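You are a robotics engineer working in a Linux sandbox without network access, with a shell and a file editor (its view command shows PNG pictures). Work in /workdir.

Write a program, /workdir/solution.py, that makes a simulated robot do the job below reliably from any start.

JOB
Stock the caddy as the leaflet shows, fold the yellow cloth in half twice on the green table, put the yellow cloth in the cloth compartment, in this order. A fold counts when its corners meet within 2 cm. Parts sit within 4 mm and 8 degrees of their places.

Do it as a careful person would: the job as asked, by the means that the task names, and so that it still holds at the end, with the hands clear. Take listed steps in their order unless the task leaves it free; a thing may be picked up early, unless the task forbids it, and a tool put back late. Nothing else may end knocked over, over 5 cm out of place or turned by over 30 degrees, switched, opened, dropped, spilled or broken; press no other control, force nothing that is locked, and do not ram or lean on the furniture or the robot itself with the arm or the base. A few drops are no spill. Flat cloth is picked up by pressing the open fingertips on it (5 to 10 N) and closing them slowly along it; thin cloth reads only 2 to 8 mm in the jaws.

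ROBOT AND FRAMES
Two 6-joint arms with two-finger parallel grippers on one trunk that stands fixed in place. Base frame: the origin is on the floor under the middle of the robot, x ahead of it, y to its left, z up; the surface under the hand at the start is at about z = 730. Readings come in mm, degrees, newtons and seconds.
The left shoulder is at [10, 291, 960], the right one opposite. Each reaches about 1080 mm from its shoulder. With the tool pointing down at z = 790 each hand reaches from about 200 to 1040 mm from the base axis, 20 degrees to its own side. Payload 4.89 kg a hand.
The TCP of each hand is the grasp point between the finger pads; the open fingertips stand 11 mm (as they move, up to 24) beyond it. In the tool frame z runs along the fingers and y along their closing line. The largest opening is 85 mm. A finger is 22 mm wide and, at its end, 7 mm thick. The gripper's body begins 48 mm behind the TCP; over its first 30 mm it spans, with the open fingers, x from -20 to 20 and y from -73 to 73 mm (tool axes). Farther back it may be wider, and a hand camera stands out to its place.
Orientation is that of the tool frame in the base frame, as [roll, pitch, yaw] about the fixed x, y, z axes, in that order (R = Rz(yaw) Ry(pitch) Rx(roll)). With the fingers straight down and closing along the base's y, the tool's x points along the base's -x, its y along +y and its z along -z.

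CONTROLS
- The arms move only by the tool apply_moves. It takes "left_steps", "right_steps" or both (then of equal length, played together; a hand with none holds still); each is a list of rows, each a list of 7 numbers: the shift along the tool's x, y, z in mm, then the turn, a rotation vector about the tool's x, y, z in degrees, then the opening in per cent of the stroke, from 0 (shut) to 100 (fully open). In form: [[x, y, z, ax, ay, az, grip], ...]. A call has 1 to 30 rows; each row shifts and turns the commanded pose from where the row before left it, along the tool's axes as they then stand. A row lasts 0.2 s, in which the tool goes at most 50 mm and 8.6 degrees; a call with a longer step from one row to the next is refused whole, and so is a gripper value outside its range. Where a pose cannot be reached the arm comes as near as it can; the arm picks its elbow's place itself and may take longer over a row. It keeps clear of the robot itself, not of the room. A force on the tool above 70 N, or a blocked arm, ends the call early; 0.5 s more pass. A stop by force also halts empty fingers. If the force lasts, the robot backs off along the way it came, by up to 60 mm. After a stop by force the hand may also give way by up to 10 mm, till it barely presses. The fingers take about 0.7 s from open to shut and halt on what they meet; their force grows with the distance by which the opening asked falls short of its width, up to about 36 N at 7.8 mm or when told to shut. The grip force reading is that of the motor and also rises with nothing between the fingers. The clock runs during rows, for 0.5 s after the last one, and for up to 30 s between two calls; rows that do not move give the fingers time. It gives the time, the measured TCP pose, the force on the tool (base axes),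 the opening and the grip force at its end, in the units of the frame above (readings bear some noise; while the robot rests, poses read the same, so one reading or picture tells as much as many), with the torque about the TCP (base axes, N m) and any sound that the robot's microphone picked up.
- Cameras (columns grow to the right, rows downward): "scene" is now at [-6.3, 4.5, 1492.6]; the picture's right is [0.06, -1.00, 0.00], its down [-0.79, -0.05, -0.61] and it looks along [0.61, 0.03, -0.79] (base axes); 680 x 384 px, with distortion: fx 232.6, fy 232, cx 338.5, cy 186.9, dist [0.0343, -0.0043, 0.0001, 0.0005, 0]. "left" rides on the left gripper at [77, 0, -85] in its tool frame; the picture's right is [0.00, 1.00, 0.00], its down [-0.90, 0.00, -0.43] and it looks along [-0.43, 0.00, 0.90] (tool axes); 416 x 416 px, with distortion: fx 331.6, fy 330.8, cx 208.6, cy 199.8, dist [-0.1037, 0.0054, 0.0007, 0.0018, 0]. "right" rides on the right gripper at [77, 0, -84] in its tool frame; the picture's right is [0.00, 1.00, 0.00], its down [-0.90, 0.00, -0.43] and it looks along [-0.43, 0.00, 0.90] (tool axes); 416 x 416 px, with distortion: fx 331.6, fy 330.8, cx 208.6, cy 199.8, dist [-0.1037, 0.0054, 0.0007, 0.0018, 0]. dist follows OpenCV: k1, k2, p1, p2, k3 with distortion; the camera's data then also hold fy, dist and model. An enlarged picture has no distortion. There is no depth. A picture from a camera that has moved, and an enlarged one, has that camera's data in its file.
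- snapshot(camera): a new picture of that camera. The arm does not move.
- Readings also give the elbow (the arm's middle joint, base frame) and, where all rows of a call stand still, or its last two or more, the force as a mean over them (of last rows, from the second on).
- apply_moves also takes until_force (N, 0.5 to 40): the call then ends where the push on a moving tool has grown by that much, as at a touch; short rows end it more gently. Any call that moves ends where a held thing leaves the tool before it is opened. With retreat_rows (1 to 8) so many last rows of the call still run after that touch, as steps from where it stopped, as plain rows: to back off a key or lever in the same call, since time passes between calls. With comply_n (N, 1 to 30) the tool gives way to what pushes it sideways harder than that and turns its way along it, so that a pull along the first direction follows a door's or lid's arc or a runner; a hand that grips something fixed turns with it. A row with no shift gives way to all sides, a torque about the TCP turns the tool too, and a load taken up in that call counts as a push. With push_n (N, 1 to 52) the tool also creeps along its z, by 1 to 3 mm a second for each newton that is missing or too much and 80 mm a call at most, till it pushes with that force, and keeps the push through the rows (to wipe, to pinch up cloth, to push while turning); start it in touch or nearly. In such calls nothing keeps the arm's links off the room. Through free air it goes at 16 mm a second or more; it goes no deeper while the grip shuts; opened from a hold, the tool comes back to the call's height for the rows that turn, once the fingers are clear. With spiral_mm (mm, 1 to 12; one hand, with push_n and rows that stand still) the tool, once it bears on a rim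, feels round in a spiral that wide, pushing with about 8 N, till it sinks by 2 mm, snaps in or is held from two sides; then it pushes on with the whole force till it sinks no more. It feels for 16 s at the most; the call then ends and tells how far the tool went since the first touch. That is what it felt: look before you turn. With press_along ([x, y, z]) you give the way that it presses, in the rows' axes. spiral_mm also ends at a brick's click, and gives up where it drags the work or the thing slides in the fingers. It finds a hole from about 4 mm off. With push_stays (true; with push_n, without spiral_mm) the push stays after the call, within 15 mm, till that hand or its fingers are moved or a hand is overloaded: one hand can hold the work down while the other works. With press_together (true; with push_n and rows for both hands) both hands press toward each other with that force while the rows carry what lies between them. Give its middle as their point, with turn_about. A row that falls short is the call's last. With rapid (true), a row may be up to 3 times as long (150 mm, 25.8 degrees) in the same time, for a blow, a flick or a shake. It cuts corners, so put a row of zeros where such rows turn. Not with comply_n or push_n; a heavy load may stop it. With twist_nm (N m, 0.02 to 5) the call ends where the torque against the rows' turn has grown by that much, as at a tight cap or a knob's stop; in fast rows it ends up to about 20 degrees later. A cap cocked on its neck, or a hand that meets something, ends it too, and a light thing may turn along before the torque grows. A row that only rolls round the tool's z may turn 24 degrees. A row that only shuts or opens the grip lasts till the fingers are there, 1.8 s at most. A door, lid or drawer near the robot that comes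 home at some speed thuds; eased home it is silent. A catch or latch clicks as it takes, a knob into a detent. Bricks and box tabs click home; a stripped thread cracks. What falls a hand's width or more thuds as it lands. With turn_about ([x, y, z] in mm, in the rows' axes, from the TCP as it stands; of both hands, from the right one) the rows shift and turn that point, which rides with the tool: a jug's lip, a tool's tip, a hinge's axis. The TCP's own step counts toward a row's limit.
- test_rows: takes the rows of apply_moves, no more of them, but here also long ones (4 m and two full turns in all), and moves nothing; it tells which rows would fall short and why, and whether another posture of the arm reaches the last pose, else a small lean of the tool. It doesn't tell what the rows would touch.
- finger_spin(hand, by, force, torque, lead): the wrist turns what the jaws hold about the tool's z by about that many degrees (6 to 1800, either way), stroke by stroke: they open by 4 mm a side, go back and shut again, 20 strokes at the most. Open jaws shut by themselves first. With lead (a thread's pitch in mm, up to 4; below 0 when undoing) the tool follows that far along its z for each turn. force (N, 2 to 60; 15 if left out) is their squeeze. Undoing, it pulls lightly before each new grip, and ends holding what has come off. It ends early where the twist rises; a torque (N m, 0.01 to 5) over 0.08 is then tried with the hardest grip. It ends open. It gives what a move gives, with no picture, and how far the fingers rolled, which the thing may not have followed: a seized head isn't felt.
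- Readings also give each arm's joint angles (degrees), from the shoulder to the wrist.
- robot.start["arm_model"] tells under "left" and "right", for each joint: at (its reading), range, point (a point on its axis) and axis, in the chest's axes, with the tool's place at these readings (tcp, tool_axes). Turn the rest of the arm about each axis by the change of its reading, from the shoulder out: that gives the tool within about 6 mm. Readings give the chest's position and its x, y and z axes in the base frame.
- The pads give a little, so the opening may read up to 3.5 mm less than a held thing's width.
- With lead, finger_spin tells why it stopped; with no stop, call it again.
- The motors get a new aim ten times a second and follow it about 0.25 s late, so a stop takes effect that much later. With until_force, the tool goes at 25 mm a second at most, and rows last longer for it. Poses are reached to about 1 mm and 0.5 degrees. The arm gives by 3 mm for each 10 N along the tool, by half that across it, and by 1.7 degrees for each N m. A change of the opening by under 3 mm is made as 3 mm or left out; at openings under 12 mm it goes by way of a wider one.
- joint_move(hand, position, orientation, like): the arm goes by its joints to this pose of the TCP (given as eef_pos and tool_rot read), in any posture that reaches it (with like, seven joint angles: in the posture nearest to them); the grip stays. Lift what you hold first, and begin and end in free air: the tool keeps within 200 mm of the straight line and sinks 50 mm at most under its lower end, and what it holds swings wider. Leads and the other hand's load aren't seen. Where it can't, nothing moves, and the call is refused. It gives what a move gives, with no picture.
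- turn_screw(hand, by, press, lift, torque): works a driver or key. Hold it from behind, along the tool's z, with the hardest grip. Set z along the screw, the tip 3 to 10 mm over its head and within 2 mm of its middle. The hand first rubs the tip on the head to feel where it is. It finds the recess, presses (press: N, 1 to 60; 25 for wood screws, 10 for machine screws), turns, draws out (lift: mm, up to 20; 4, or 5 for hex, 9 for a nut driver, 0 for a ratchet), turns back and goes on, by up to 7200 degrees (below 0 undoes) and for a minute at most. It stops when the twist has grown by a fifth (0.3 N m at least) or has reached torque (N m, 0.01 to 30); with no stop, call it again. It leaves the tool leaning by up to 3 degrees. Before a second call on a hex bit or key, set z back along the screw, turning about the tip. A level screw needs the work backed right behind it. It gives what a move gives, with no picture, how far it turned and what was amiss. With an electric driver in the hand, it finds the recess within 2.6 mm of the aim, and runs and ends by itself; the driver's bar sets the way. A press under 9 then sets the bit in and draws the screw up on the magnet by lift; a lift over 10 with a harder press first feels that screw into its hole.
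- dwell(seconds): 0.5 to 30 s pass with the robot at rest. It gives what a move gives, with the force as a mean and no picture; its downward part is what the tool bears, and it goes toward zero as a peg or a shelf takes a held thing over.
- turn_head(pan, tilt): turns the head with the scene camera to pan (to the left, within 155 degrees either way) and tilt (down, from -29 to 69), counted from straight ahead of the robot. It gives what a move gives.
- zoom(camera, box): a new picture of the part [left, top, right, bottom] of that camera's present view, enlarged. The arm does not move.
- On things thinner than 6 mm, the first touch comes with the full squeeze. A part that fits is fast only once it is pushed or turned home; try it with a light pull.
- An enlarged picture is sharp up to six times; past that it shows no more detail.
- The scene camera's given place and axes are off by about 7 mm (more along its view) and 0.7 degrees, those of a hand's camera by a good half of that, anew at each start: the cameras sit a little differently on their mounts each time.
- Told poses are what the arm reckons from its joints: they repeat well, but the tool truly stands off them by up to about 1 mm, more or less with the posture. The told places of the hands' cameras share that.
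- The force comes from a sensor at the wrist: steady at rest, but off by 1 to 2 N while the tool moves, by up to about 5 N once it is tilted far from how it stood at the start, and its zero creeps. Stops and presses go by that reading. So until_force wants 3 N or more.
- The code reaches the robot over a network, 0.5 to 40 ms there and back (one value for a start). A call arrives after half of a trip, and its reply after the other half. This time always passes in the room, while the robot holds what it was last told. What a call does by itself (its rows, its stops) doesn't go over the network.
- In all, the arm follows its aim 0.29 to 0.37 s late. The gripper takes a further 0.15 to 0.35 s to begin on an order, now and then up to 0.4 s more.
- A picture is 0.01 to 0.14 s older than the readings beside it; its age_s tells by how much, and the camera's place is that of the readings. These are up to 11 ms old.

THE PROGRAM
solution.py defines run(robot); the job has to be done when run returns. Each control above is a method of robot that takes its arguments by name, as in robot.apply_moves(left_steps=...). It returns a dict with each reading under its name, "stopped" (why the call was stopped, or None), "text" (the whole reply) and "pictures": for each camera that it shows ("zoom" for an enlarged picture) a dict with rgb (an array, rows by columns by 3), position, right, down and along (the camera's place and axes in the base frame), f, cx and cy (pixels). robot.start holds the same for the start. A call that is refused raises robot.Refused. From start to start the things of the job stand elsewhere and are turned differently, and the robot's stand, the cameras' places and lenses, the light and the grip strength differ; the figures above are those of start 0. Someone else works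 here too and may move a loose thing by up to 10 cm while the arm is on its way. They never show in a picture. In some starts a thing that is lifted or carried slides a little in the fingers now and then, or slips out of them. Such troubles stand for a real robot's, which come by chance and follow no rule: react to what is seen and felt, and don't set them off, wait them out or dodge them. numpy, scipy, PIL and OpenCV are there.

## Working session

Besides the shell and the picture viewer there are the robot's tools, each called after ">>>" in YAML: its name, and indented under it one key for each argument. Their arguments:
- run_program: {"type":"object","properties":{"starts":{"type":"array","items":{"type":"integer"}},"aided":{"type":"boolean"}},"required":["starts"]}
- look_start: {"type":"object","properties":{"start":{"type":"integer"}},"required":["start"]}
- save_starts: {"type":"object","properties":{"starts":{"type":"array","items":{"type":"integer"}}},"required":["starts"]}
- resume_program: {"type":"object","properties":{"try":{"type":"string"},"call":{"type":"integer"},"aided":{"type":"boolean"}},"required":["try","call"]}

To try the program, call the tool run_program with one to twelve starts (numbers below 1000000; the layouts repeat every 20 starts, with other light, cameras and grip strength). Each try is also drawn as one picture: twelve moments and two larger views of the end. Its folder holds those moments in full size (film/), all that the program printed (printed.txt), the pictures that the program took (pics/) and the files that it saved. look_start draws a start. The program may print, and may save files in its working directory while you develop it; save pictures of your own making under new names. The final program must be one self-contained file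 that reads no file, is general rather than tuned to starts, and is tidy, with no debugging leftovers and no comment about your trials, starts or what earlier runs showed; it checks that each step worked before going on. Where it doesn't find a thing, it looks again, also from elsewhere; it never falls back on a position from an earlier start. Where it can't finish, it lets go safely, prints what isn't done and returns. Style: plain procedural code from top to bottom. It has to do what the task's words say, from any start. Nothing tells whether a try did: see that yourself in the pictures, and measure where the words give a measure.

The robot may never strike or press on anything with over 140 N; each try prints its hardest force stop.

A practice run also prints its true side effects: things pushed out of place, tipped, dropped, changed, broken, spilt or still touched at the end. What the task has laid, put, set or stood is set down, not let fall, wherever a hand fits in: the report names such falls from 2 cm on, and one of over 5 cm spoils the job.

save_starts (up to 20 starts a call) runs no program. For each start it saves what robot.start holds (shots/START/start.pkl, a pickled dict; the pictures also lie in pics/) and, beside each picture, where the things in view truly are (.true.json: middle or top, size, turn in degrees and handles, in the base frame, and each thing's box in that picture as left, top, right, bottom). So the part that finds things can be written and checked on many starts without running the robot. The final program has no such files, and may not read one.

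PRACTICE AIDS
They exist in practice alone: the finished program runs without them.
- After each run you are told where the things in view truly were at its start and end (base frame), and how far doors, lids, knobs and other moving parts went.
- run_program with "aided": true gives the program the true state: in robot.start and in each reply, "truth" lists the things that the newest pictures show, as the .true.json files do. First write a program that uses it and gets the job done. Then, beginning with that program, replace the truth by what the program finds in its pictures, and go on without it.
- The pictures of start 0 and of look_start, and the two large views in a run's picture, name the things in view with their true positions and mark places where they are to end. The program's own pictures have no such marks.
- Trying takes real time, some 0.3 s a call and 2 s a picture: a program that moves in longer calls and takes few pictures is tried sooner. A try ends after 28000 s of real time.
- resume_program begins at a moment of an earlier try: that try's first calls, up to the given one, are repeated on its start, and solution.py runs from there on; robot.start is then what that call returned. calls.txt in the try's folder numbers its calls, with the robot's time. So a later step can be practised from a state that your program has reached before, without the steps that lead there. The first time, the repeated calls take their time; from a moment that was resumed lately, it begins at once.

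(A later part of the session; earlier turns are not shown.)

View /workdir/pics/m.png

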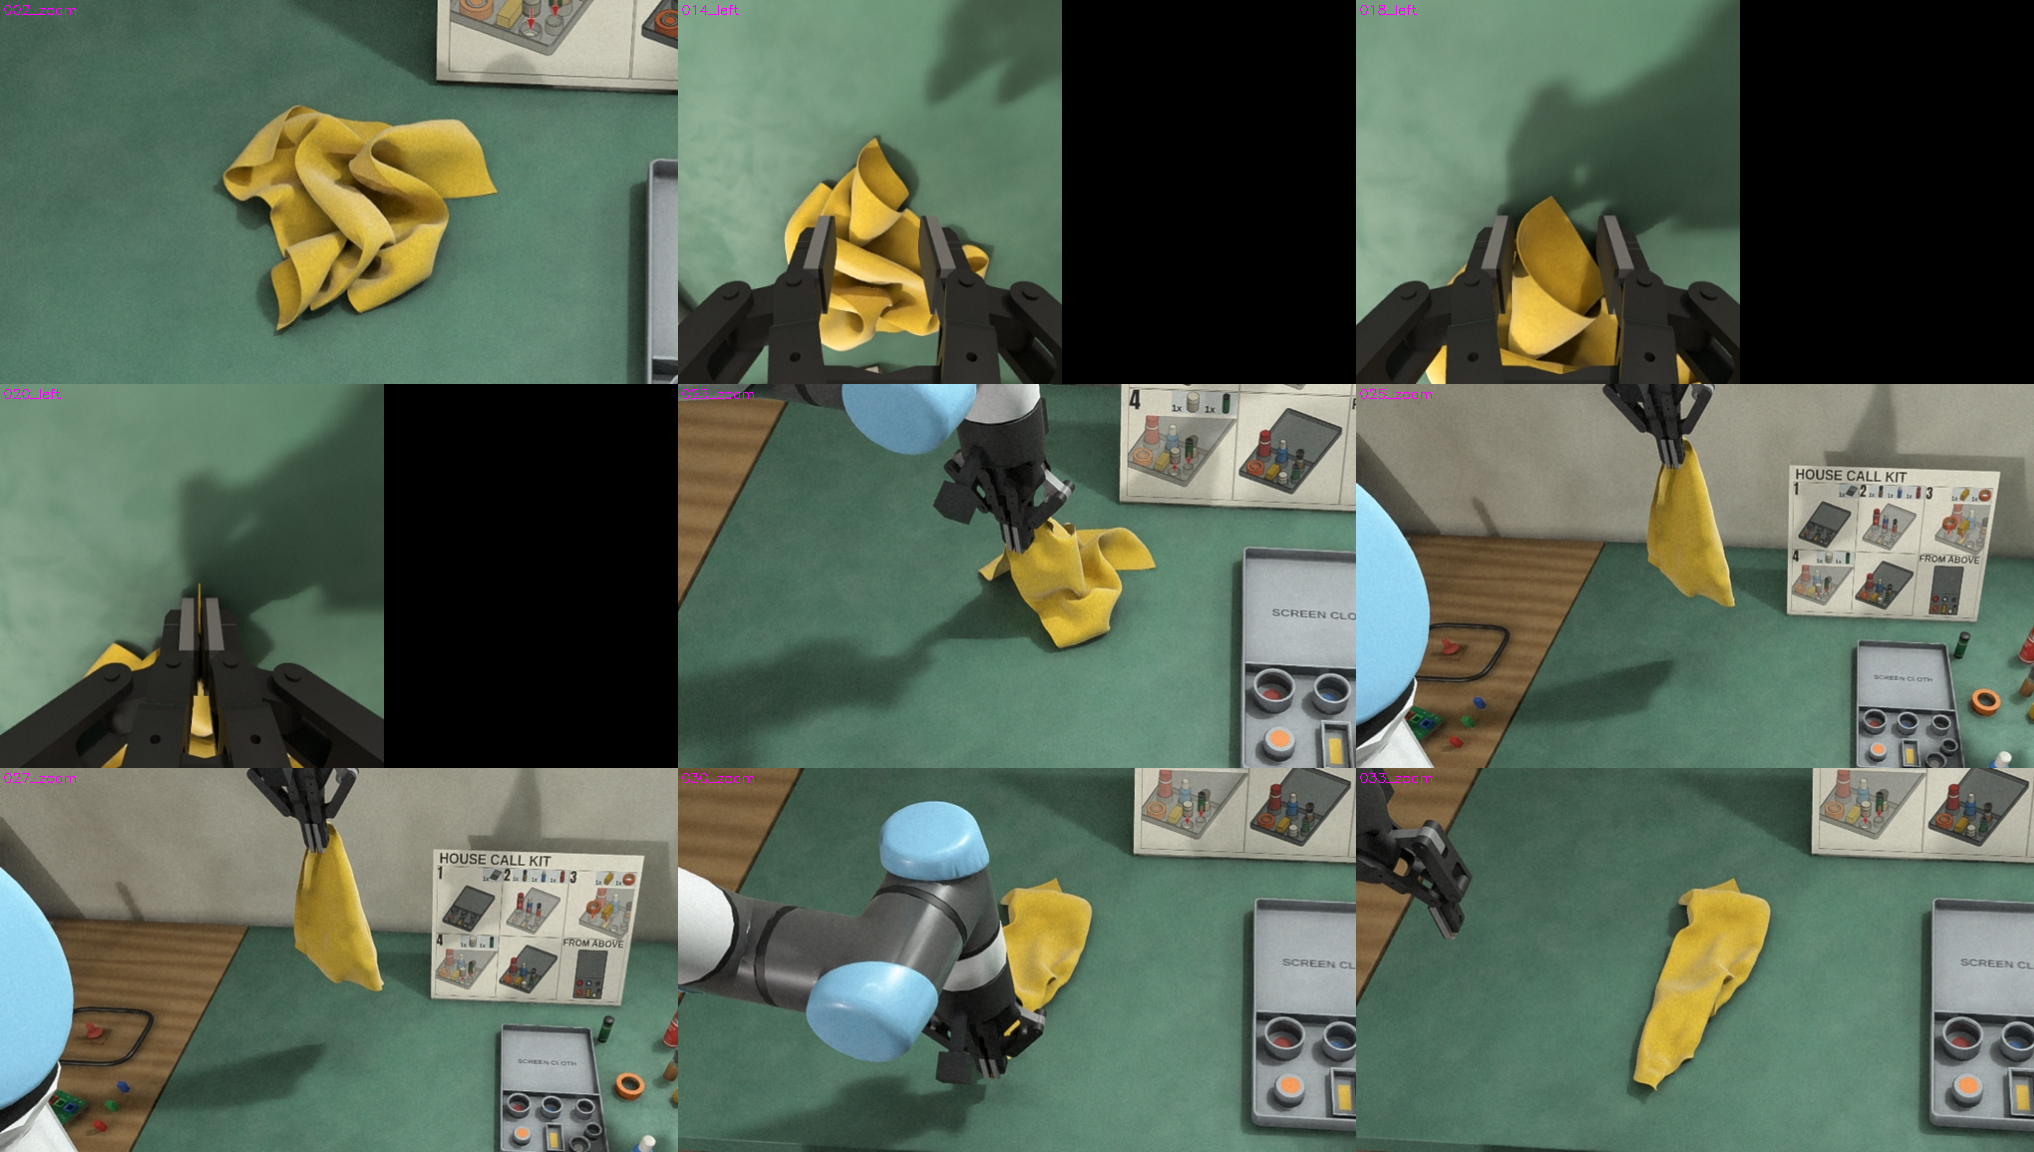

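```bash
which gcc g++ cc clang; python3 -c "import numba" ; pip list 2>/dev/null | head -40; cd /workdir; cat > dev/lib1.py <<'E'
import numpy as np, cv2, time, pickle
from scipy.spatial.transform import Rotation as Rot
S={}
HANDS=('left','right')
def unit(v):
    v=np.array(v,float); return v/np.linalg.norm(v)
def heading(v): return float(np.degrees(np.arctan2(v[1],v[0])))
def way(a): return np.array([np.cos(np.radians(a)),np.sin(np.radians(a))])
def wrap(a,per=360): return (a+per/2)%per-per/2
def begin(robot):
    S['robot']=robot; S['r']=robot.start; S['t0']=time.time()
    S['grip']={h:min(100,robot.start[h+'_width']/85*100) if robot.start[h+'_width']>12 else 0 for h in HANDS}
    S['cmd']={h:pose(h) for h in HANDS}
def call(name,**kw):
    r=getattr(S['robot'],name)(**kw)
    if 'left_eef_pos' in r: S['r']=r
    return r
def pose(h):
    r=S['r']; return np.array(r[h+'_eef_pos'],float),Rot.from_euler('xyz',r[h+'_tool_rot'],degrees=True).as_matrix()
def down(yaw=0,lean=0,side=0):
    return Rot.from_euler('z',yaw,degrees=True).as_matrix()@np.diag([-1.,1,-1])@Rot.from_euler('yx',[-lean,side],degrees=True).as_matrix()
def tip(d,a):
    "rotation that leans the fingers' direction toward horizontal d by a"
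    d=unit(d); return Rot.from_rotvec(np.radians(a)*np.array([d[1],-d[0],0])).as_matrix()
def reach(h,p,R):
    s=1 if h=='left' else -1
    W=np.array(p)-242*R[:,2]-[60,420*s,960]
    phi=np.arctan2(W[1],W[0])+s*np.arcsin(min(1,134/np.hypot(W[0],W[1])))
    n=np.array([-np.sin(phi),np.cos(phi),0]); a=unit(np.cross(R[:,2],n))
    v=W-100*a; v-=n*(v@n)
    q7=s*np.degrees(np.arctan2(-R[:,0]@np.cross(a,R[:,2]),-R[:,0]@a))
    return np.linalg.norm(v),q7
def move(left=None,right=None,step=45,turn=8,wait=0,**kw):
    ways={h:w for h,w in(('left',left),('right',right)) if w is not None}
    cur={h:S['cmd'][h] for h in ways}; rows={h:[] for h in ways}
    for k in range(len(next(iter(ways.values())))):
        n=1; seg={}
        for h,w in ways.items():
            p,R,g=(list(w[k])+[None,None])[:3]
            p0,R0=cur[h]; p=p0 if p is None else np.array(p,float); R=R0 if R is None else R
            rv=Rot.from_matrix(R0.T@R).as_rotvec()
            n=max(n,int(np.ceil(np.linalg.norm(p-p0)/step)),int(np.ceil(np.degrees(np.linalg.norm(rv))/turn)))
            seg[h]=(p0,R0,p,rv,g); cur[h]=(p,R)
            d,q=reach(h,p,R)
            if d>812 or abs(q)>170: print('REACH',h,p.round(),round(d),round(q))
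        for h,(p0,R0,p,rv,g) in seg.items():
            g0=S['grip'][h]; g=g0 if g is None else g
            for i in range(n):
                Ri=R0@Rot.from_rotvec(rv*i/n).as_matrix()
                rows[h].append([*map(float,Ri.T@(p-p0)/n),*map(float,np.degrees(rv)/n),float(g)])
            S['grip'][h]=g
    for h in rows: rows[h]+=[[0,0,0,0,0,0,float(S['grip'][h])]]*wait
    N=len(next(iter(rows.values())))
    for i in range(0,N,30):
        r=call('apply_moves',**{h+'_steps':v[i:i+30] for h,v in rows.items()},**kw)
        if r['stopped']: print('STOP',r['stopped'][:110]); break
    for h in ways:
        p,R=pose(h); e=np.linalg.norm(p-cur[h][0])
        if e>6 and not r['stopped'] and not kw: print('OFF',h,round(e,1),[l for l in r['text'].split('\n') if not l.startswith(('left','right','chest','head','time'))])
        S['cmd'][h]=pose(h) if r['stopped'] or 'push_n' in kw or e>6 else cur[h]
    return r
def go(h,p=None,R=None,g=None,**kw): return move(**{h:[(p,R,g)]},**kw)
def grip(hs,gs,**kw):
    hs=[hs] if isinstance(hs,str) else hs
    for h in hs: S['grip'][h]=gs[-1]
    r=call('apply_moves',**{h+'_steps':[[0,0,0,0,0,0,float(g)] for g in gs] for h in hs},**kw)
    if kw:
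        for h in hs: S['cmd'][h]=pose(h)
    return r
def st(h,tag=''):
    r=S['r']; print(tag,'t',r['time'],'real',round(time.time()-S['t0']),h,r[h+'_eef_pos'],r[h+'_tool_rot'],'F',r[h+'_ft_force'],'w',r[h+'_width'],'gf',r[h+'_grasp_force'])
def proj(c,P):
    P=np.atleast_2d(np.array(P,float))-c['position']
    x=P@c['right']/(P@c['along']); y=P@c['down']/(P@c['along'])
    if 'dist' in c:
        k1,k2,p1,p2,k3=c['dist']; r2=x*x+y*y; f=1+k1*r2+k2*r2*r2
        x,y=x*f+2*p1*x*y+p2*(r2+2*x*x),y*f+p1*(r2+2*y*y)+2*p2*x*y
    return np.c_[c['f']*x+c['cx'],c.get('fy',c['f'])*y+c['cy']]
def zoom_at(P,size):
    c=S.get('scene') or S['robot'].start['pictures'].get('scene')
    if c is None: c=S['scene']=call('snapshot',camera='scene')['pictures']['scene']
    u=proj(c,P)[0]; hh=size/2*c['f']/((np.array(P)-c['position'])@c['along']); w=hh*680/384
    b=[max(0,u[0]-w),max(0,u[1]-hh),min(680,u[0]+w),min(384,u[1]+hh)]
    return call('zoom',camera='scene',box=[int(v) for v in b])
def truth(r,name):
    for t in r.get('truth') or []:
        if t['name']==name: S[name]=t; return t
def cloth(r,tag=''):
    t=truth(r,'yellow cloth')
    if t: print(tag,'cloth',t['centre'],t['own_corners'],t.get('lies_open'),{k:v for k,v in t.items() if k not in('name','centre','own_corners','lies_open','corners')})
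    return t
def rectify(c,o,n,z=732,res=1.):
    X,Y=np.meshgrid(o[0]+np.arange(n)*res,o[1]+np.arange(n)*res)
    u=proj(c,np.c_[X.ravel(),Y.ravel(),np.full(X.size,z)]).reshape(n,n,2).astype(np.float32)
    return cv2.remap(c['rgb'],u[...,0],u[...,1],cv2.INTER_LINEAR)
def yellow(rgb):
    r,g,b=cv2.GaussianBlur(rgb,(0,0),0.8).astype(float).transpose(2,0,1)
    return ((r>g*1.0)&(r-b>0.42*r)&(g>0.6*r)&(r>45)).astype(np.uint8)
def outline(c,mid):
    o=np.array(mid[:2])-300; im=rectify(c,o,600); m=yellow(im)
    cs,_=cv2.findContours(m,cv2.RETR_EXTERNAL,cv2.CHAIN_APPROX_NONE)
    k=max(cs,key=cv2.contourArea)
    return k[:,0]+o,im,o
def look(mid,tag):
    p=np.array([min(mid[0]+30,720),mid[1],1130.])
    go('left',p,down(0,-12),100,wait=1)
    r=call('snapshot',camera='left'); t=cloth(r,tag)
    k,im,o=outline(r['pictures']['left'],mid)
    P=cv2.approxPolyDP(k.astype(np.float32)[:,None],6,True)[:,0]
    for q in P: cv2.circle(im,tuple(int(v) for v in q-o),3,(255,0,0),1)
    for i,q in enumerate(t['own_corners']): cv2.putText(im,str(i),tuple(int(v) for v in q[:2]-o+[-4,4]),0,0.45,(0,0,255),1)
    S['n']=S.get('n',0)+1
    cv2.imwrite(f"top{S['n']:02d}_{tag}.png",im.transpose(1,0,2)[::-1,::-1,::-1])
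    print('area',round(cv2.contourArea(k.astype(np.float32))/250**2,3))
    return k,t
def inward(k,q,r=45):
    m=np.zeros((2*r+1,2*r+1),np.uint8); cv2.fillPoly(m,[np.round(k-q+r).astype(np.int32)],1)
    y,x=np.nonzero(m); v=np.c_[x,y]-r; v=v[np.hypot(*v.T)<r]
    return unit(v.mean(0)),len(v)/(np.pi*r*r)*360
def pinch(g,w=30,f=7):
    "g: hand -> (xy, R)"
    move(**{h:[([*q,max(860,S['cmd'][h][0][2]-150)],R,w/.85),([*q,762],)] for h,(q,R) in g.items()})
    ex={h:24*-R[2,2]+11*abs(R[2,0]) for h,(q,R) in g.items()}
    move(**{h:[([*(q-R[:2,2]*24+R[:2,0]*11*np.sign(R[2,0])*(abs(R[2,0])>.05)),730+ex[h]+0.5],)] for h,(q,R) in g.items()},step=10)
    for h in g: st(h,'down')
    grip(list(g),[w/.85]*3+list(np.linspace(w/.85,0,7)[1:])+[0],push_n=f)
    for h in g: st(h,'pinched')
E
cat > dev/e2.py <<'E'
def lean_for(h,q,yaw,z=755):
    for lean in [0,10,-10,15,-15,20,-20,25,-25,30,-30,35,-35,40,-40]:
        if reach(h,[*q,z],down(yaw,lean))[0]<800 and reach(h,[*q,860],down(yaw,lean))[0]<808: return down(yaw,lean)
def both(k,a,b,W,tag,L):
    if a[1]-.3*-a[0]<b[1]-.3*-b[0]: a,b=b,a
    g={};dirs={}
    for h,q in(('left',a),('right',b)):
        d,ang=inward(k,q); dirs[h]=d
        yaw=wrap(heading(d)-(0 if h=='left' else 20),180)+(0 if h=='left' else 20)
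        g[h]=(q+d*24,lean_for(h,q+d*24,yaw)); print(h,q,d.round(2),round(ang),round(yaw))
    pinch(g)
    a,b=g['left'][0],g['right'][0]; D=np.linalg.norm(a-b); e=(a-b)/D
    rot=Rot.from_euler('z',wrap(90-heading(e)),degrees=True).as_matrix()
    Rs={h:rot@g[h][1] for h in g}
    Rs={h:tip([1,0],20)@down(wrap(heading(-Rs[h][:,0]))) for h in g}
    x0=W[0]+170
    move(left=[([*a,860],),([x0,W[1]+D/2-10,760+L],Rs['left'])],right=[([*b,860],),([x0,W[1]-D/2+10,760+L],Rs['right'])],step=40)
    st('left');st('right')
    pl,pr=S['cmd']['left'][0],S['cmd']['right'][0]
    move(left=[(pl+[0,60,0],)],right=[(pr,)],step=5,until_force=3.5)
    st('left','taut');st('right')
    pl,pr=pose('left')[0],pose('right')[0]; print('span',D,pl[1]-pr[1])
    cloth(zoom_at([x0,W[1],860],500),'hang')
    Re={h:down(heading(-Rs[h][:,0])) for h in g}
    move(left=[([x0-L*1.05,pl[1]-4,775],Re['left']),([x0-L*1.05-30,pl[1]-4,760],)],right=[([x0-L*1.05,pr[1]+4,775],Re['right']),([x0-L*1.05-30,pr[1]+4,760],)],step=25)
    st('left','laid');st('right')
    grip(HANDS,[45])
    pl,pr=pose('left')[0],pose('right')[0]
    move(left=[(pl+[0,0,120],),(pl+[0,0,220],down())],right=[(pr+[0,0,120],),([450,-200,1000],down())])
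def run(robot):
    begin(robot)
    c=cloth(robot.start); T=truth(robot.start,'green table'); cad=truth(robot.start,'grey caddy')['centre']
    W=np.array([T['top'][0]-340+210,cad[1]+93+200])
    k,t=look(c['centre'],'pile')
    A=np.array(t['own_corners'][2][:2]); d,ang=inward(k,A,30); print(A,d,ang)
    q=A+24*d; R=down(wrap(heading(d),180)); pinch({'left':(q,R)})
    yaw=heading(-R[:,0])
    # kite laid along y, apex ends near the caddy
    move(left=[([*q,900],),([W[0],W[1]+230,1110],)],wait=3)
    move(left=[([W[0],W[1]-130,775],),([W[0],W[1]-150,760],)],step=25)
    A=np.array([W[0],W[1]-170])
    grip('left',[45]); go('left',pose('left')[0]+[0,0,100])
    k,t=look([*W,0],'kite')
    A=k[np.argmin(np.linalg.norm(k-A,axis=1))]; C=k[np.argmax(np.linalg.norm(k-A,axis=1))]
    e=unit(C-A); off=(k-A)@[-e[1],e[0]]; far=np.linalg.norm(k-A,axis=1)>215
    Q=k[np.argmax(abs(off)*far)]
    both(k,A,Q,W,'AQ',250)
    k,t=look([*W,0],'once')
    O=np.array(t['own_corners'])[:,:2]
    ang=[inward(k,q,40)[1] for q in O]; print(np.round(ang))
    i=min(range(4),key=lambda i:abs(ang[i]-90)+abs(ang[(i+1)%4]-90)+abs(np.linalg.norm(O[i]-O[(i+1)%4])-250)+.5*abs(wrap(heading(O[i]-O[(i+1)%4])-80,180)))
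    both(k,O[i],O[(i+1)%4],W,'AD',250)
    k,t=look([*W,0],'flat')
E
cat dev/lib1.py dev/e2.py > solution.py; python3 -c "
exec(open('dev/lib1.py').read())
print(reach('left',[554.1,83.4,993.2],down()),reach('right',[590.1,-370.3,971.8],down()),reach('right',[719.3,-99.9,949.9],down(0,30)),Rot.from_matrix(down(0,30)).as_euler('xyz',degrees=True),down(0,30)[:,2],(tip([1,0],20)@down())[:,2])
"
```

```text
(np.float64(555.5932552222579), np.float64(21.312276115443577)) (np.float64(486.70037493216125), np.float64(-9.220715230081538)) (np.float64(545.5189007604529), np.float64(16.056212222030535)) [180.  30. 180.] [ 0.5        0.        -0.8660254] [ 0.34202014  0.         -0.93969262]
which: no gcc in (/usr/local/sbin:/usr/local/bin:/usr/sbin:/usr/bin:/sbin:/bin)
which: no g++ in (/usr/local/sbin:/usr/local/bin:/usr/sbin:/usr/bin:/sbin:/bin)
which: no cc in (/usr/local/sbin:/usr/local/bin:/usr/sbin:/usr/bin:/sbin:/bin)
which: no clang in (/usr/local/sbin:/usr/local/bin:/usr/sbin:/usr/bin:/sbin:/bin)
Traceback (most recent call last):
  File "<string>", line 1, in <module>
    import numba
ModuleNotFoundError: No module named 'numba'
```

>>> run_program:
  starts: [0,1,2]
  aided: true

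```text
start 0: the program ran to its end; ended at 86 s after 33 calls; force stops 0; side effects: none; picture: runs/004_start0/film.png
truly, at the start (base frame, mm): contact spray can middle [747.0, -401.0, 778.0], turned 171.0 degrees; screen cleaner middle [442.0, -277.0, 775.0], turned 162.0 degrees; dusting brush middle [653.0, -380.0, 768.0], turned -91.0 degrees; solder dispenser middle [745.0, -260.0, 761.0], turned 87.0 degrees; heat paste middle [655.0, -486.0, 749.0], turned -60.0 degrees; orange tape roll middle [615.0, -293.0, 739.0], turned 176.0 degrees; fuse pack middle [599.0, -402.0, 745.0], turned 14.0 degrees; yellow cloth middle [707.0, 153.0, 746.0], its own corners [[601.0, 190.0, 735.0], [647.0, 145.0, 733.0], [738.0, 56.0, 731.0], [735.0, 212.0, 755.0]], 32% lying open; green table top [748.0, 28.0, 730.0], turned -90.0 degrees; cloth compartment top [669.0, -140.0, 736.0], turned -90.0 degrees; grey caddy middle [603.0, -140.0, 744.0], turned -90.0 degrees; folded blue t-shirt middle [638.0, -752.0, 759.0], turned -89.0 degrees
truly, at the end (base frame, mm): contact spray can middle [747.0, -401.0, 778.0], turned 171.0 degrees; screen cleaner middle [442.0, -277.0, 775.0], turned 162.0 degrees; dusting brush middle [653.0, -380.0, 768.0], turned -91.0 degrees; solder dispenser middle [745.0, -260.0, 761.0], turned 87.0 degrees; heat paste middle [655.0, -486.0, 749.0], turned -60.0 degrees; orange tape roll middle [615.0, -293.0, 739.0], turned 176.0 degrees; fuse pack middle [599.0, -402.0, 745.0], turned 14.0 degrees; yellow cloth middle [628.0, 238.0, 742.0], its own corners [[477.0, 275.0, 767.0], [652.0, 301.0, 754.0], [613.0, 192.0, 733.0], [683.0, 303.0, 731.0]], 32% lying open; green table top [748.0, 28.0, 730.0], turned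 -90.0 degrees; cloth compartment top [669.0, -140.0, 736.0], turned -90.0 degrees; grey caddy middle [603.0, -140.0, 744.0], turned -90.0 degrees
3, 1007.3] [-168.1, 15.7, -142.3] F [-0.9, 1.1, -0.9] w 1.6 gf 35.9
 t 46.9 real 143 right [787.8, 60.4, 1007.7] [-160.6, -4.7, -76.1] F [0.3, -0.2, 0.0] w 2.1 gf 35.7
STOP stopped in row 9 (left hand): the force on the tool changed by as much as was asked; the commanded pose now li
taut t 49.2 real 152 left [789.0, 277.9, 1007.6] [-168.1, 15.7, -142.3] F [-0.4, 0.4, -0.9] w 1.6 gf 35.9
 t 49.2 real 152 right [787.5, 61.7, 1007.5] [-160.5, -4.7, -76.1] F [0.4, 1.0, 0.4] w 2.1 gf 34.9
span 204.58167252739463 216.2
hang cloth [777.0, 173.0, 904.0] [[795.0, 293.0, 769.0], [798.0, 130.0, 792.0], [794.0, 29.0, 994.0], [805.0, 284.0, 981.0]] 0.15 {'top_z': 1011.0}
laid t 53.4 real 174 left [495.0, 274.3, 759.7] [-180.0, 0.0, -142.7] F [0.3, -0.4, -0.1] w 1.6 gf 35.5
 t 53.4 real 174 right [495.9, 65.8, 760.3] [-179.8, 0.1, -76.0] F [1.6, -0.2, 0.4] w 2.1 gf 35.7
once cloth [555.0, 171.0, 734.0] [[686.0, 297.0, 739.0], [665.0, 127.0, 734.0], [493.0, 33.0, 731.0], [500.0, 275.0, 731.0]] 0.64 {'top_z': 762.0}
area 0.746
[ 97. 226.  31. 282.]
left [686. 297.] [-0.74 -0.68] 95 43
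right [665. 127.] [-0.99  0.14] 217 -8
down t 65.8 real 199 left [667.9, 280.6, 754.7] [179.7, 0.0, -137.7] F [0.0, -0.3, 3.1] w 29.9 gf 0.0
down t 65.8 real 199 right [641.5, 130.6, 755.4] [179.9, -0.2, 171.6] F [1.0, 0.1, 1.7] w 29.9 gf 0.6
pinched t 69.5 real 213 left [668.1, 280.5, 755.1] [179.9, 0.1, -137.7] F [1.0, -1.9, 6.6] w 1.6 gf 36.0
pinched t 69.5 real 213 right [641.9, 129.9, 755.6] [180.0, 0.2, 171.6] F [-0.9, -0.6, 6.7] w 0.0 gf 27.6
 t 72.0 real 223 left [788.2, 220.1, 1007.3] [-164.0, 12.1, -125.4] F [-0.6, 0.8, -1.1] w 1.6 gf 36.0
 t 72.0 real 223 right [788.8, 86.7, 1006.0] [-179.6, 19.8, -177.9] F [0.2, -0.3, 0.8] w 0.0 gf 27.6
taut t 75.1 real 230 left [788.1, 279.6, 1007.5] [-163.9, 12.1, -125.4] F [-0.3, 0.8, -0.7] w 1.6 gf 36.1
 t 75.1 real 230 right [788.8, 86.7, 1006.1] [-179.6, 19.9, -177.9] F [0.2, -0.2, 0.3] w 0.0 gf 27.3
span 152.8122511289466 192.90000000000003
hang cloth [774.0, 247.0, 832.0] [[807.0, 299.0, 999.0], [867.0, 273.0, 795.0], [699.0, 166.0, 731.0], [757.0, 288.0, 776.0]] 0.16 {'top_z': 999.0}
laid t 79.2 real 252 left [495.4, 275.6, 757.8] [179.8, 0.1, -125.5] F [1.1, -0.5, 0.6] w 1.6 gf 35.7
 t 79.2 real 252 right [495.3, 90.5, 757.6] [179.9, -0.1, -177.7] F [0.8, 0.0, -0.3] w 0.0 gf 27.7
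flat cloth [628.0, 238.0, 742.0] [[477.0, 275.0, 767.0], [652.0, 301.0, 754.0], [613.0, 192.0, 733.0], [683.0, 303.0, 731.0]] 0.32 {'top_z': 773.0}
area 0.355

start 1: the program ran to its end; ended at 82 s after 33 calls; force stops 0; side effects: none; picture: runs/004_start1/film.png
truly, at the start (base frame, mm): contact spray can middle [537.0, -349.0, 778.0], turned 21.0 degrees; screen cleaner middle [703.0, -366.0, 775.0], turned -22.0 degrees; dusting brush middle [649.0, -239.0, 768.0], turned 165.0 degrees; solder dispenser middle [774.0, -432.0, 761.0], turned 26.0 degrees; heat paste middle [706.0, -239.0, 749.0], turned 78.0 degrees; orange tape roll middle [632.0, -403.0, 739.0], turned -75.0 degrees; fuse pack middle [786.0, -234.0, 745.0], turned -59.0 degrees; yellow cloth middle [697.0, 168.0, 752.0], its own corners [[603.0, 175.0, 740.0], [665.0, 158.0, 730.0], [784.0, 118.0, 731.0], [667.0, 207.0, 732.0]], 20% lying open; green table top [798.0, 77.0, 730.0], turned -90.0 degrees; cloth compartment top [719.0, -90.0, 736.0], turned -90.0 degrees; grey caddy middle [653.0, -90.0, 744.0], turned -90.0 degrees
truly, at the end (base frame, mm): contact spray can middle [537.0, -349.0, 778.0], turned 21.0 degrees; screen cleaner middle [703.0, -366.0, 775.0], turned -22.0 degrees; dusting brush middle [649.0, -239.0, 768.0], turned 165.0 degrees; solder dispenser middle [774.0, -432.0, 761.0], turned 26.0 degrees; heat paste middle [706.0, -239.0, 749.0], turned 78.0 degrees; orange tape roll middle [632.0, -403.0, 739.0], turned -75.0 degrees; fuse pack middle [786.0, -234.0, 745.0], turned -59.0 degrees; yellow cloth middle [675.0, 338.0, 740.0], its own corners [[561.0, 378.0, 755.0], [757.0, 385.0, 741.0], [665.0, 249.0, 733.0], [749.0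, 348.0, 754.0]], 28% lying open; green table top [798.0, 77.0, 730.0], turned -90.0 degrees; cloth compartment top [719.0, -90.0, 736.0], turned -90.0 degrees; grey caddy middle [653.0, -90.0, 744.0], turned -90.0 degrees
18 right [673.4, 61.4, 756.0] [179.9, 0.4, -87.5] F [-1.5, 1.0, 7.9] w 6.1 gf 3.7
 t 40.4 real 131 left [837.4, 293.6, 1007.6] [170.2, 17.6, 150.4] F [-1.0, -0.5, -0.3] w 1.7 gf 26.7
 t 40.4 real 131 right [836.8, 113.9, 1006.7] [-160.2, 4.0, -102.5] F [0.9, 1.0, -0.7] w 1.7 gf 26.5
taut t 43.4 real 142 left [836.7, 353.9, 1007.7] [170.2, 17.7, 150.5] F [-0.7, -0.7, -0.2] w 1.7 gf 26.9
 t 43.4 real 142 right [836.9, 114.0, 1006.6] [-160.2, 4.0, -102.4] F [1.0, 1.4, -0.6] w 1.7 gf 26.4
span 201.35724323371986 239.89999999999998
hang cloth [846.0, 256.0, 894.0] [[802.0, 391.0, 780.0], [827.0, 380.0, 948.0], [850.0, 107.0, 951.0], [829.0, 142.0, 776.0]] 0.13 {'top_z': 990.0}
laid t 47.5 real 159 left [544.5, 350.2, 758.3] [-179.9, -0.1, 150.7] F [1.1, 0.1, 1.5] w 1.7 gf 27.1
 t 47.5 real 159 right [546.3, 117.8, 759.0] [-179.6, -0.2, -102.6] F [1.9, 0.0, 5.5] w 1.7 gf 27.0
once cloth [625.0, 260.0, 733.0] [[727.0, 419.0, 731.0], [541.0, 376.0, 732.0], [574.0, 108.0, 735.0], [762.0, 148.0, 731.0]] 0.79 {'top_z': 749.0}
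area 0.94
[ 97. 171. 106. 103.]
left [727. 419.] [-0.54 -0.84] 96 57
right [762. 148.] [-0.73  0.69] 103 -44
down t 60.1 real 186 left [713.3, 399.9, 754.7] [-179.9, 0.1, -122.7] F [-0.9, -0.2, 5.5] w 30.0 gf 0.0
down t 60.1 real 186 right [745.0, 163.7, 755.3] [-179.8, 0.6, 136.6] F [-0.9, -0.8, 7.1] w 30.0 gf 0.8
pinched t 65.3 real 203 left [713.7, 399.2, 755.5] [180.0, 0.1, -122.8] F [-0.6, -0.4, 7.1] w 2.1 gf 27.1
pinched t 65.3 real 203 right [745.4, 164.1, 755.6] [179.9, 0.4, 136.3] F [0.8, 1.8, 6.7] w 0.0 gf 21.8
 t 67.9 real 214 left [837.8, 312.0, 1006.2] [-164.6, 12.7, -128.4] F [-0.5, -0.3, 0.0] w 2.1 gf 26.8
 t 67.9 real 214 right [838.5, 95.2, 1005.9] [164.4, 12.3, 127.3] F [0.8, 1.2, -0.3] w 0.0 gf 21.8
taut t 71.0 real 222 left [838.0, 371.2, 1006.1] [-164.6, 12.8, -128.3] F [-1.2, -0.8, -0.3] w 2.1 gf 26.4
 t 71.0 real 222 right [838.4, 95.6, 1005.9] [164.4, 12.4, 127.3] F [0.7, 1.0, -0.3] w 0.0 gf 21.8
span 236.30224861375336 275.6
hang cloth [809.0, 337.0, 821.0] [[856.0, 388.0, 997.0], [856.0, 405.0, 756.0], [667.0, 283.0, 731.0], [859.0, 381.0, 751.0]] 0.18 {'top_z': 997.0}
laid t 75.1 real 238 left [545.3, 366.5, 757.9] [179.9, 0.0, -128.6] F [0.7, 0.0, 2.4] w 2.1 gf 26.6
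 t 75.1 real 238 right [545.5, 99.0, 757.1] [-179.7, 0.5, 127.7] F [0.0, 0.1, 0.0] w 0.0 gf 21.4
flat cloth [675.0, 338.0, 740.0] [[561.0, 378.0, 755.0], [757.0, 385.0, 741.0], [665.0, 249.0, 733.0], [749.0, 348.0, 754.0]] 0.28 {'top_z': 767.0}
area 0.321

start 2: the program ran to its end; ended at 74 s after 33 calls; force stops 0; side effects: none; picture: runs/004_start2/film.png
truly, at the start (base frame, mm): contact spray can middle [638.0, -415.0, 778.0], turned 61.0 degrees; screen cleaner middle [759.0, -301.0, 775.0], turned -152.0 degrees; dusting brush middle [483.0, -220.0, 768.0], turned 94.0 degrees; solder dispenser middle [503.0, -321.0, 761.0], turned 51.0 degrees; heat paste middle [651.0, -254.0, 749.0], turned -109.0 degrees; orange tape roll middle [572.0, -276.0, 739.0], turned -106.0 degrees; fuse pack middle [518.0, -370.0, 745.0], turned 99.0 degrees; yellow cloth middle [614.0, 165.0, 753.0], its own corners [[528.0, 190.0, 737.0], [576.0, 127.0, 731.0], [685.0, 92.0, 731.0], [590.0, 226.0, 731.0]], 20% lying open; green table top [748.0, 77.0, 730.0], turned -90.0 degrees; cloth compartment top [669.0, -90.0, 736.0], turned -90.0 degrees; grey caddy middle [603.0, -90.0, 744.0], turned -90.0 degrees
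truly, at the end (base frame, mm): contact spray can middle [638.0, -415.0, 778.0], turned 61.0 degrees; screen cleaner middle [759.0, -301.0, 775.0], turned -152.0 degrees; dusting brush middle [483.0, -220.0, 768.0], turned 94.0 degrees; solder dispenser middle [503.0, -321.0, 761.0], turned 51.0 degrees; heat paste middle [651.0, -254.0, 749.0], turned -109.0 degrees; orange tape roll middle [572.0, -276.0, 739.0], turned -106.0 degrees; fuse pack middle [518.0, -370.0, 745.0], turned 99.0 degrees; yellow cloth middle [702.0, 180.0, 740.0], its own corners [[758.0, 347.0, 731.0], [760.0, 240.0, 741.0], [738.0, 30.0, 732.0], [747.0, 98.0, 731.0]], 40% lying open; green table top [748.0, 77.0, 730.0], turned -90.0 degrees; cloth compartment top [669.0, -90.0, 736.0], turned -90.0 degrees; grey caddy middle [603.0, -90.0, 744.0], turned -90.0 degrees
.6, 10.0, -119.7] F [0.1, 0.2, -0.5] w 1.7 gf 33.9
taut t 38.7 real 121 left [788.7, 345.9, 1006.6] [172.2, 18.3, 156.4] F [-0.3, 0.2, 0.0] w 0.0 gf 27.6
 t 38.7 real 121 right [788.1, 120.2, 1006.7] [-162.5, 10.0, -119.6] F [-0.1, -0.2, -0.3] w 1.7 gf 33.9
span 185.81454281503923 225.7
hang cloth [796.0, 145.0, 861.0] [[805.0, 200.0, 731.0], [823.0, 142.0, 731.0], [738.0, 102.0, 907.0], [746.0, 131.0, 887.0]] 0.14 {'top_z': 1006.0}
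laid t 42.9 real 141 left [495.5, 342.4, 757.9] [-179.8, 0.1, 156.3] F [-0.2, 0.9, 0.1] w 0.0 gf 27.4
 t 42.9 real 141 right [495.6, 122.5, 757.1] [-179.8, -0.2, -119.6] F [-0.2, -0.2, -0.1] w 1.7 gf 34.4
once cloth [628.0, 129.0, 738.0] [[773.0, 194.0, 731.0], [742.0, 79.0, 754.0], [488.0, 21.0, 731.0], [604.0, 88.0, 731.0]] 0.56 {'top_z': 762.0}
area 0.617
solution.py:6: RuntimeWarning: invalid value encountered in divide
  v=np.array(v,float); return v/np.linalg.norm(v)
[ 16. 123.  57. 359.]
left [742.  79.] [-0.96  0.28] 119 -16
right [488.  21.] [0.69 0.72] 61 46
down t 53.5 real 162 left [718.2, 86.0, 755.1] [-179.9, -0.2, 163.8] F [-2.7, 1.6, 9.5] w 29.9 gf 0.3
down t 53.5 real 162 right [504.9, 37.4, 754.8] [-179.8, -0.3, -134.2] F [-1.3, -1.6, 7.8] w 29.6 gf 0.8
pinched t 58.0 real 182 left [719.1, 85.7, 755.6] [-179.7, -0.3, 163.7] F [-2.1, 1.4, 8.5] w 0.7 gf 33.8
pinched t 58.0 real 182 right [505.3, 37.3, 755.3] [-179.9, 0.1, -134.2] F [-1.0, -1.2, 7.0] w 2.0 gf 33.8
 t 61.3 real 197 left [786.5, 301.8, 1007.4] [-162.3, 9.8, -117.0] F [-0.7, -0.3, -1.3] w 0.3 gf 32.0
 t 61.3 real 197 right [787.7, 104.6, 1005.5] [-163.5, -11.3, -57.8] F [-0.5, -0.2, 0.5] w 2.0 gf 33.6
taut t 64.4 real 211 left [785.9, 361.8, 1007.2] [-162.3, 9.8, -117.1] F [-0.2, -2.2, -0.9] w 0.3 gf 31.9
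 t 64.4 real 211 right [787.5, 105.1, 1005.9] [-163.3, -11.2, -57.9] F [-0.6, 1.8, 0.2] w 2.0 gf 33.9
span 219.4660126726268 256.70000000000005
hang cloth [783.0, 237.0, 881.0] [[791.0, 375.0, 750.0], [815.0, 350.0, 951.0], [805.0, 87.0, 995.0], [778.0, 118.0, 749.0]] 0.15 {'top_z': 995.0}
STOP stopped in row 6 (left hand): the held thing left the tool; the commanded pose is now the measured one
laid t 66.1 real 220 left [697.9, 360.6, 928.4] [-168.1, 6.6, -117.1] F [-0.3, 0.3, -0.8] w 0.0 gf 23.5
 t 66.1 real 220 right [699.3, 106.2, 927.6] [-168.9, -7.6, -57.2] F [0.3, 0.0, 0.5] w 2.0 gf 33.8
flat cloth [702.0, 180.0, 740.0] [[758.0, 347.0, 731.0], [760.0, 240.0, 741.0], [738.0, 30.0, 732.0], [747.0, 98.0, 731.0]] 0.4 {'top_z': 770.0}
area 0.415
```

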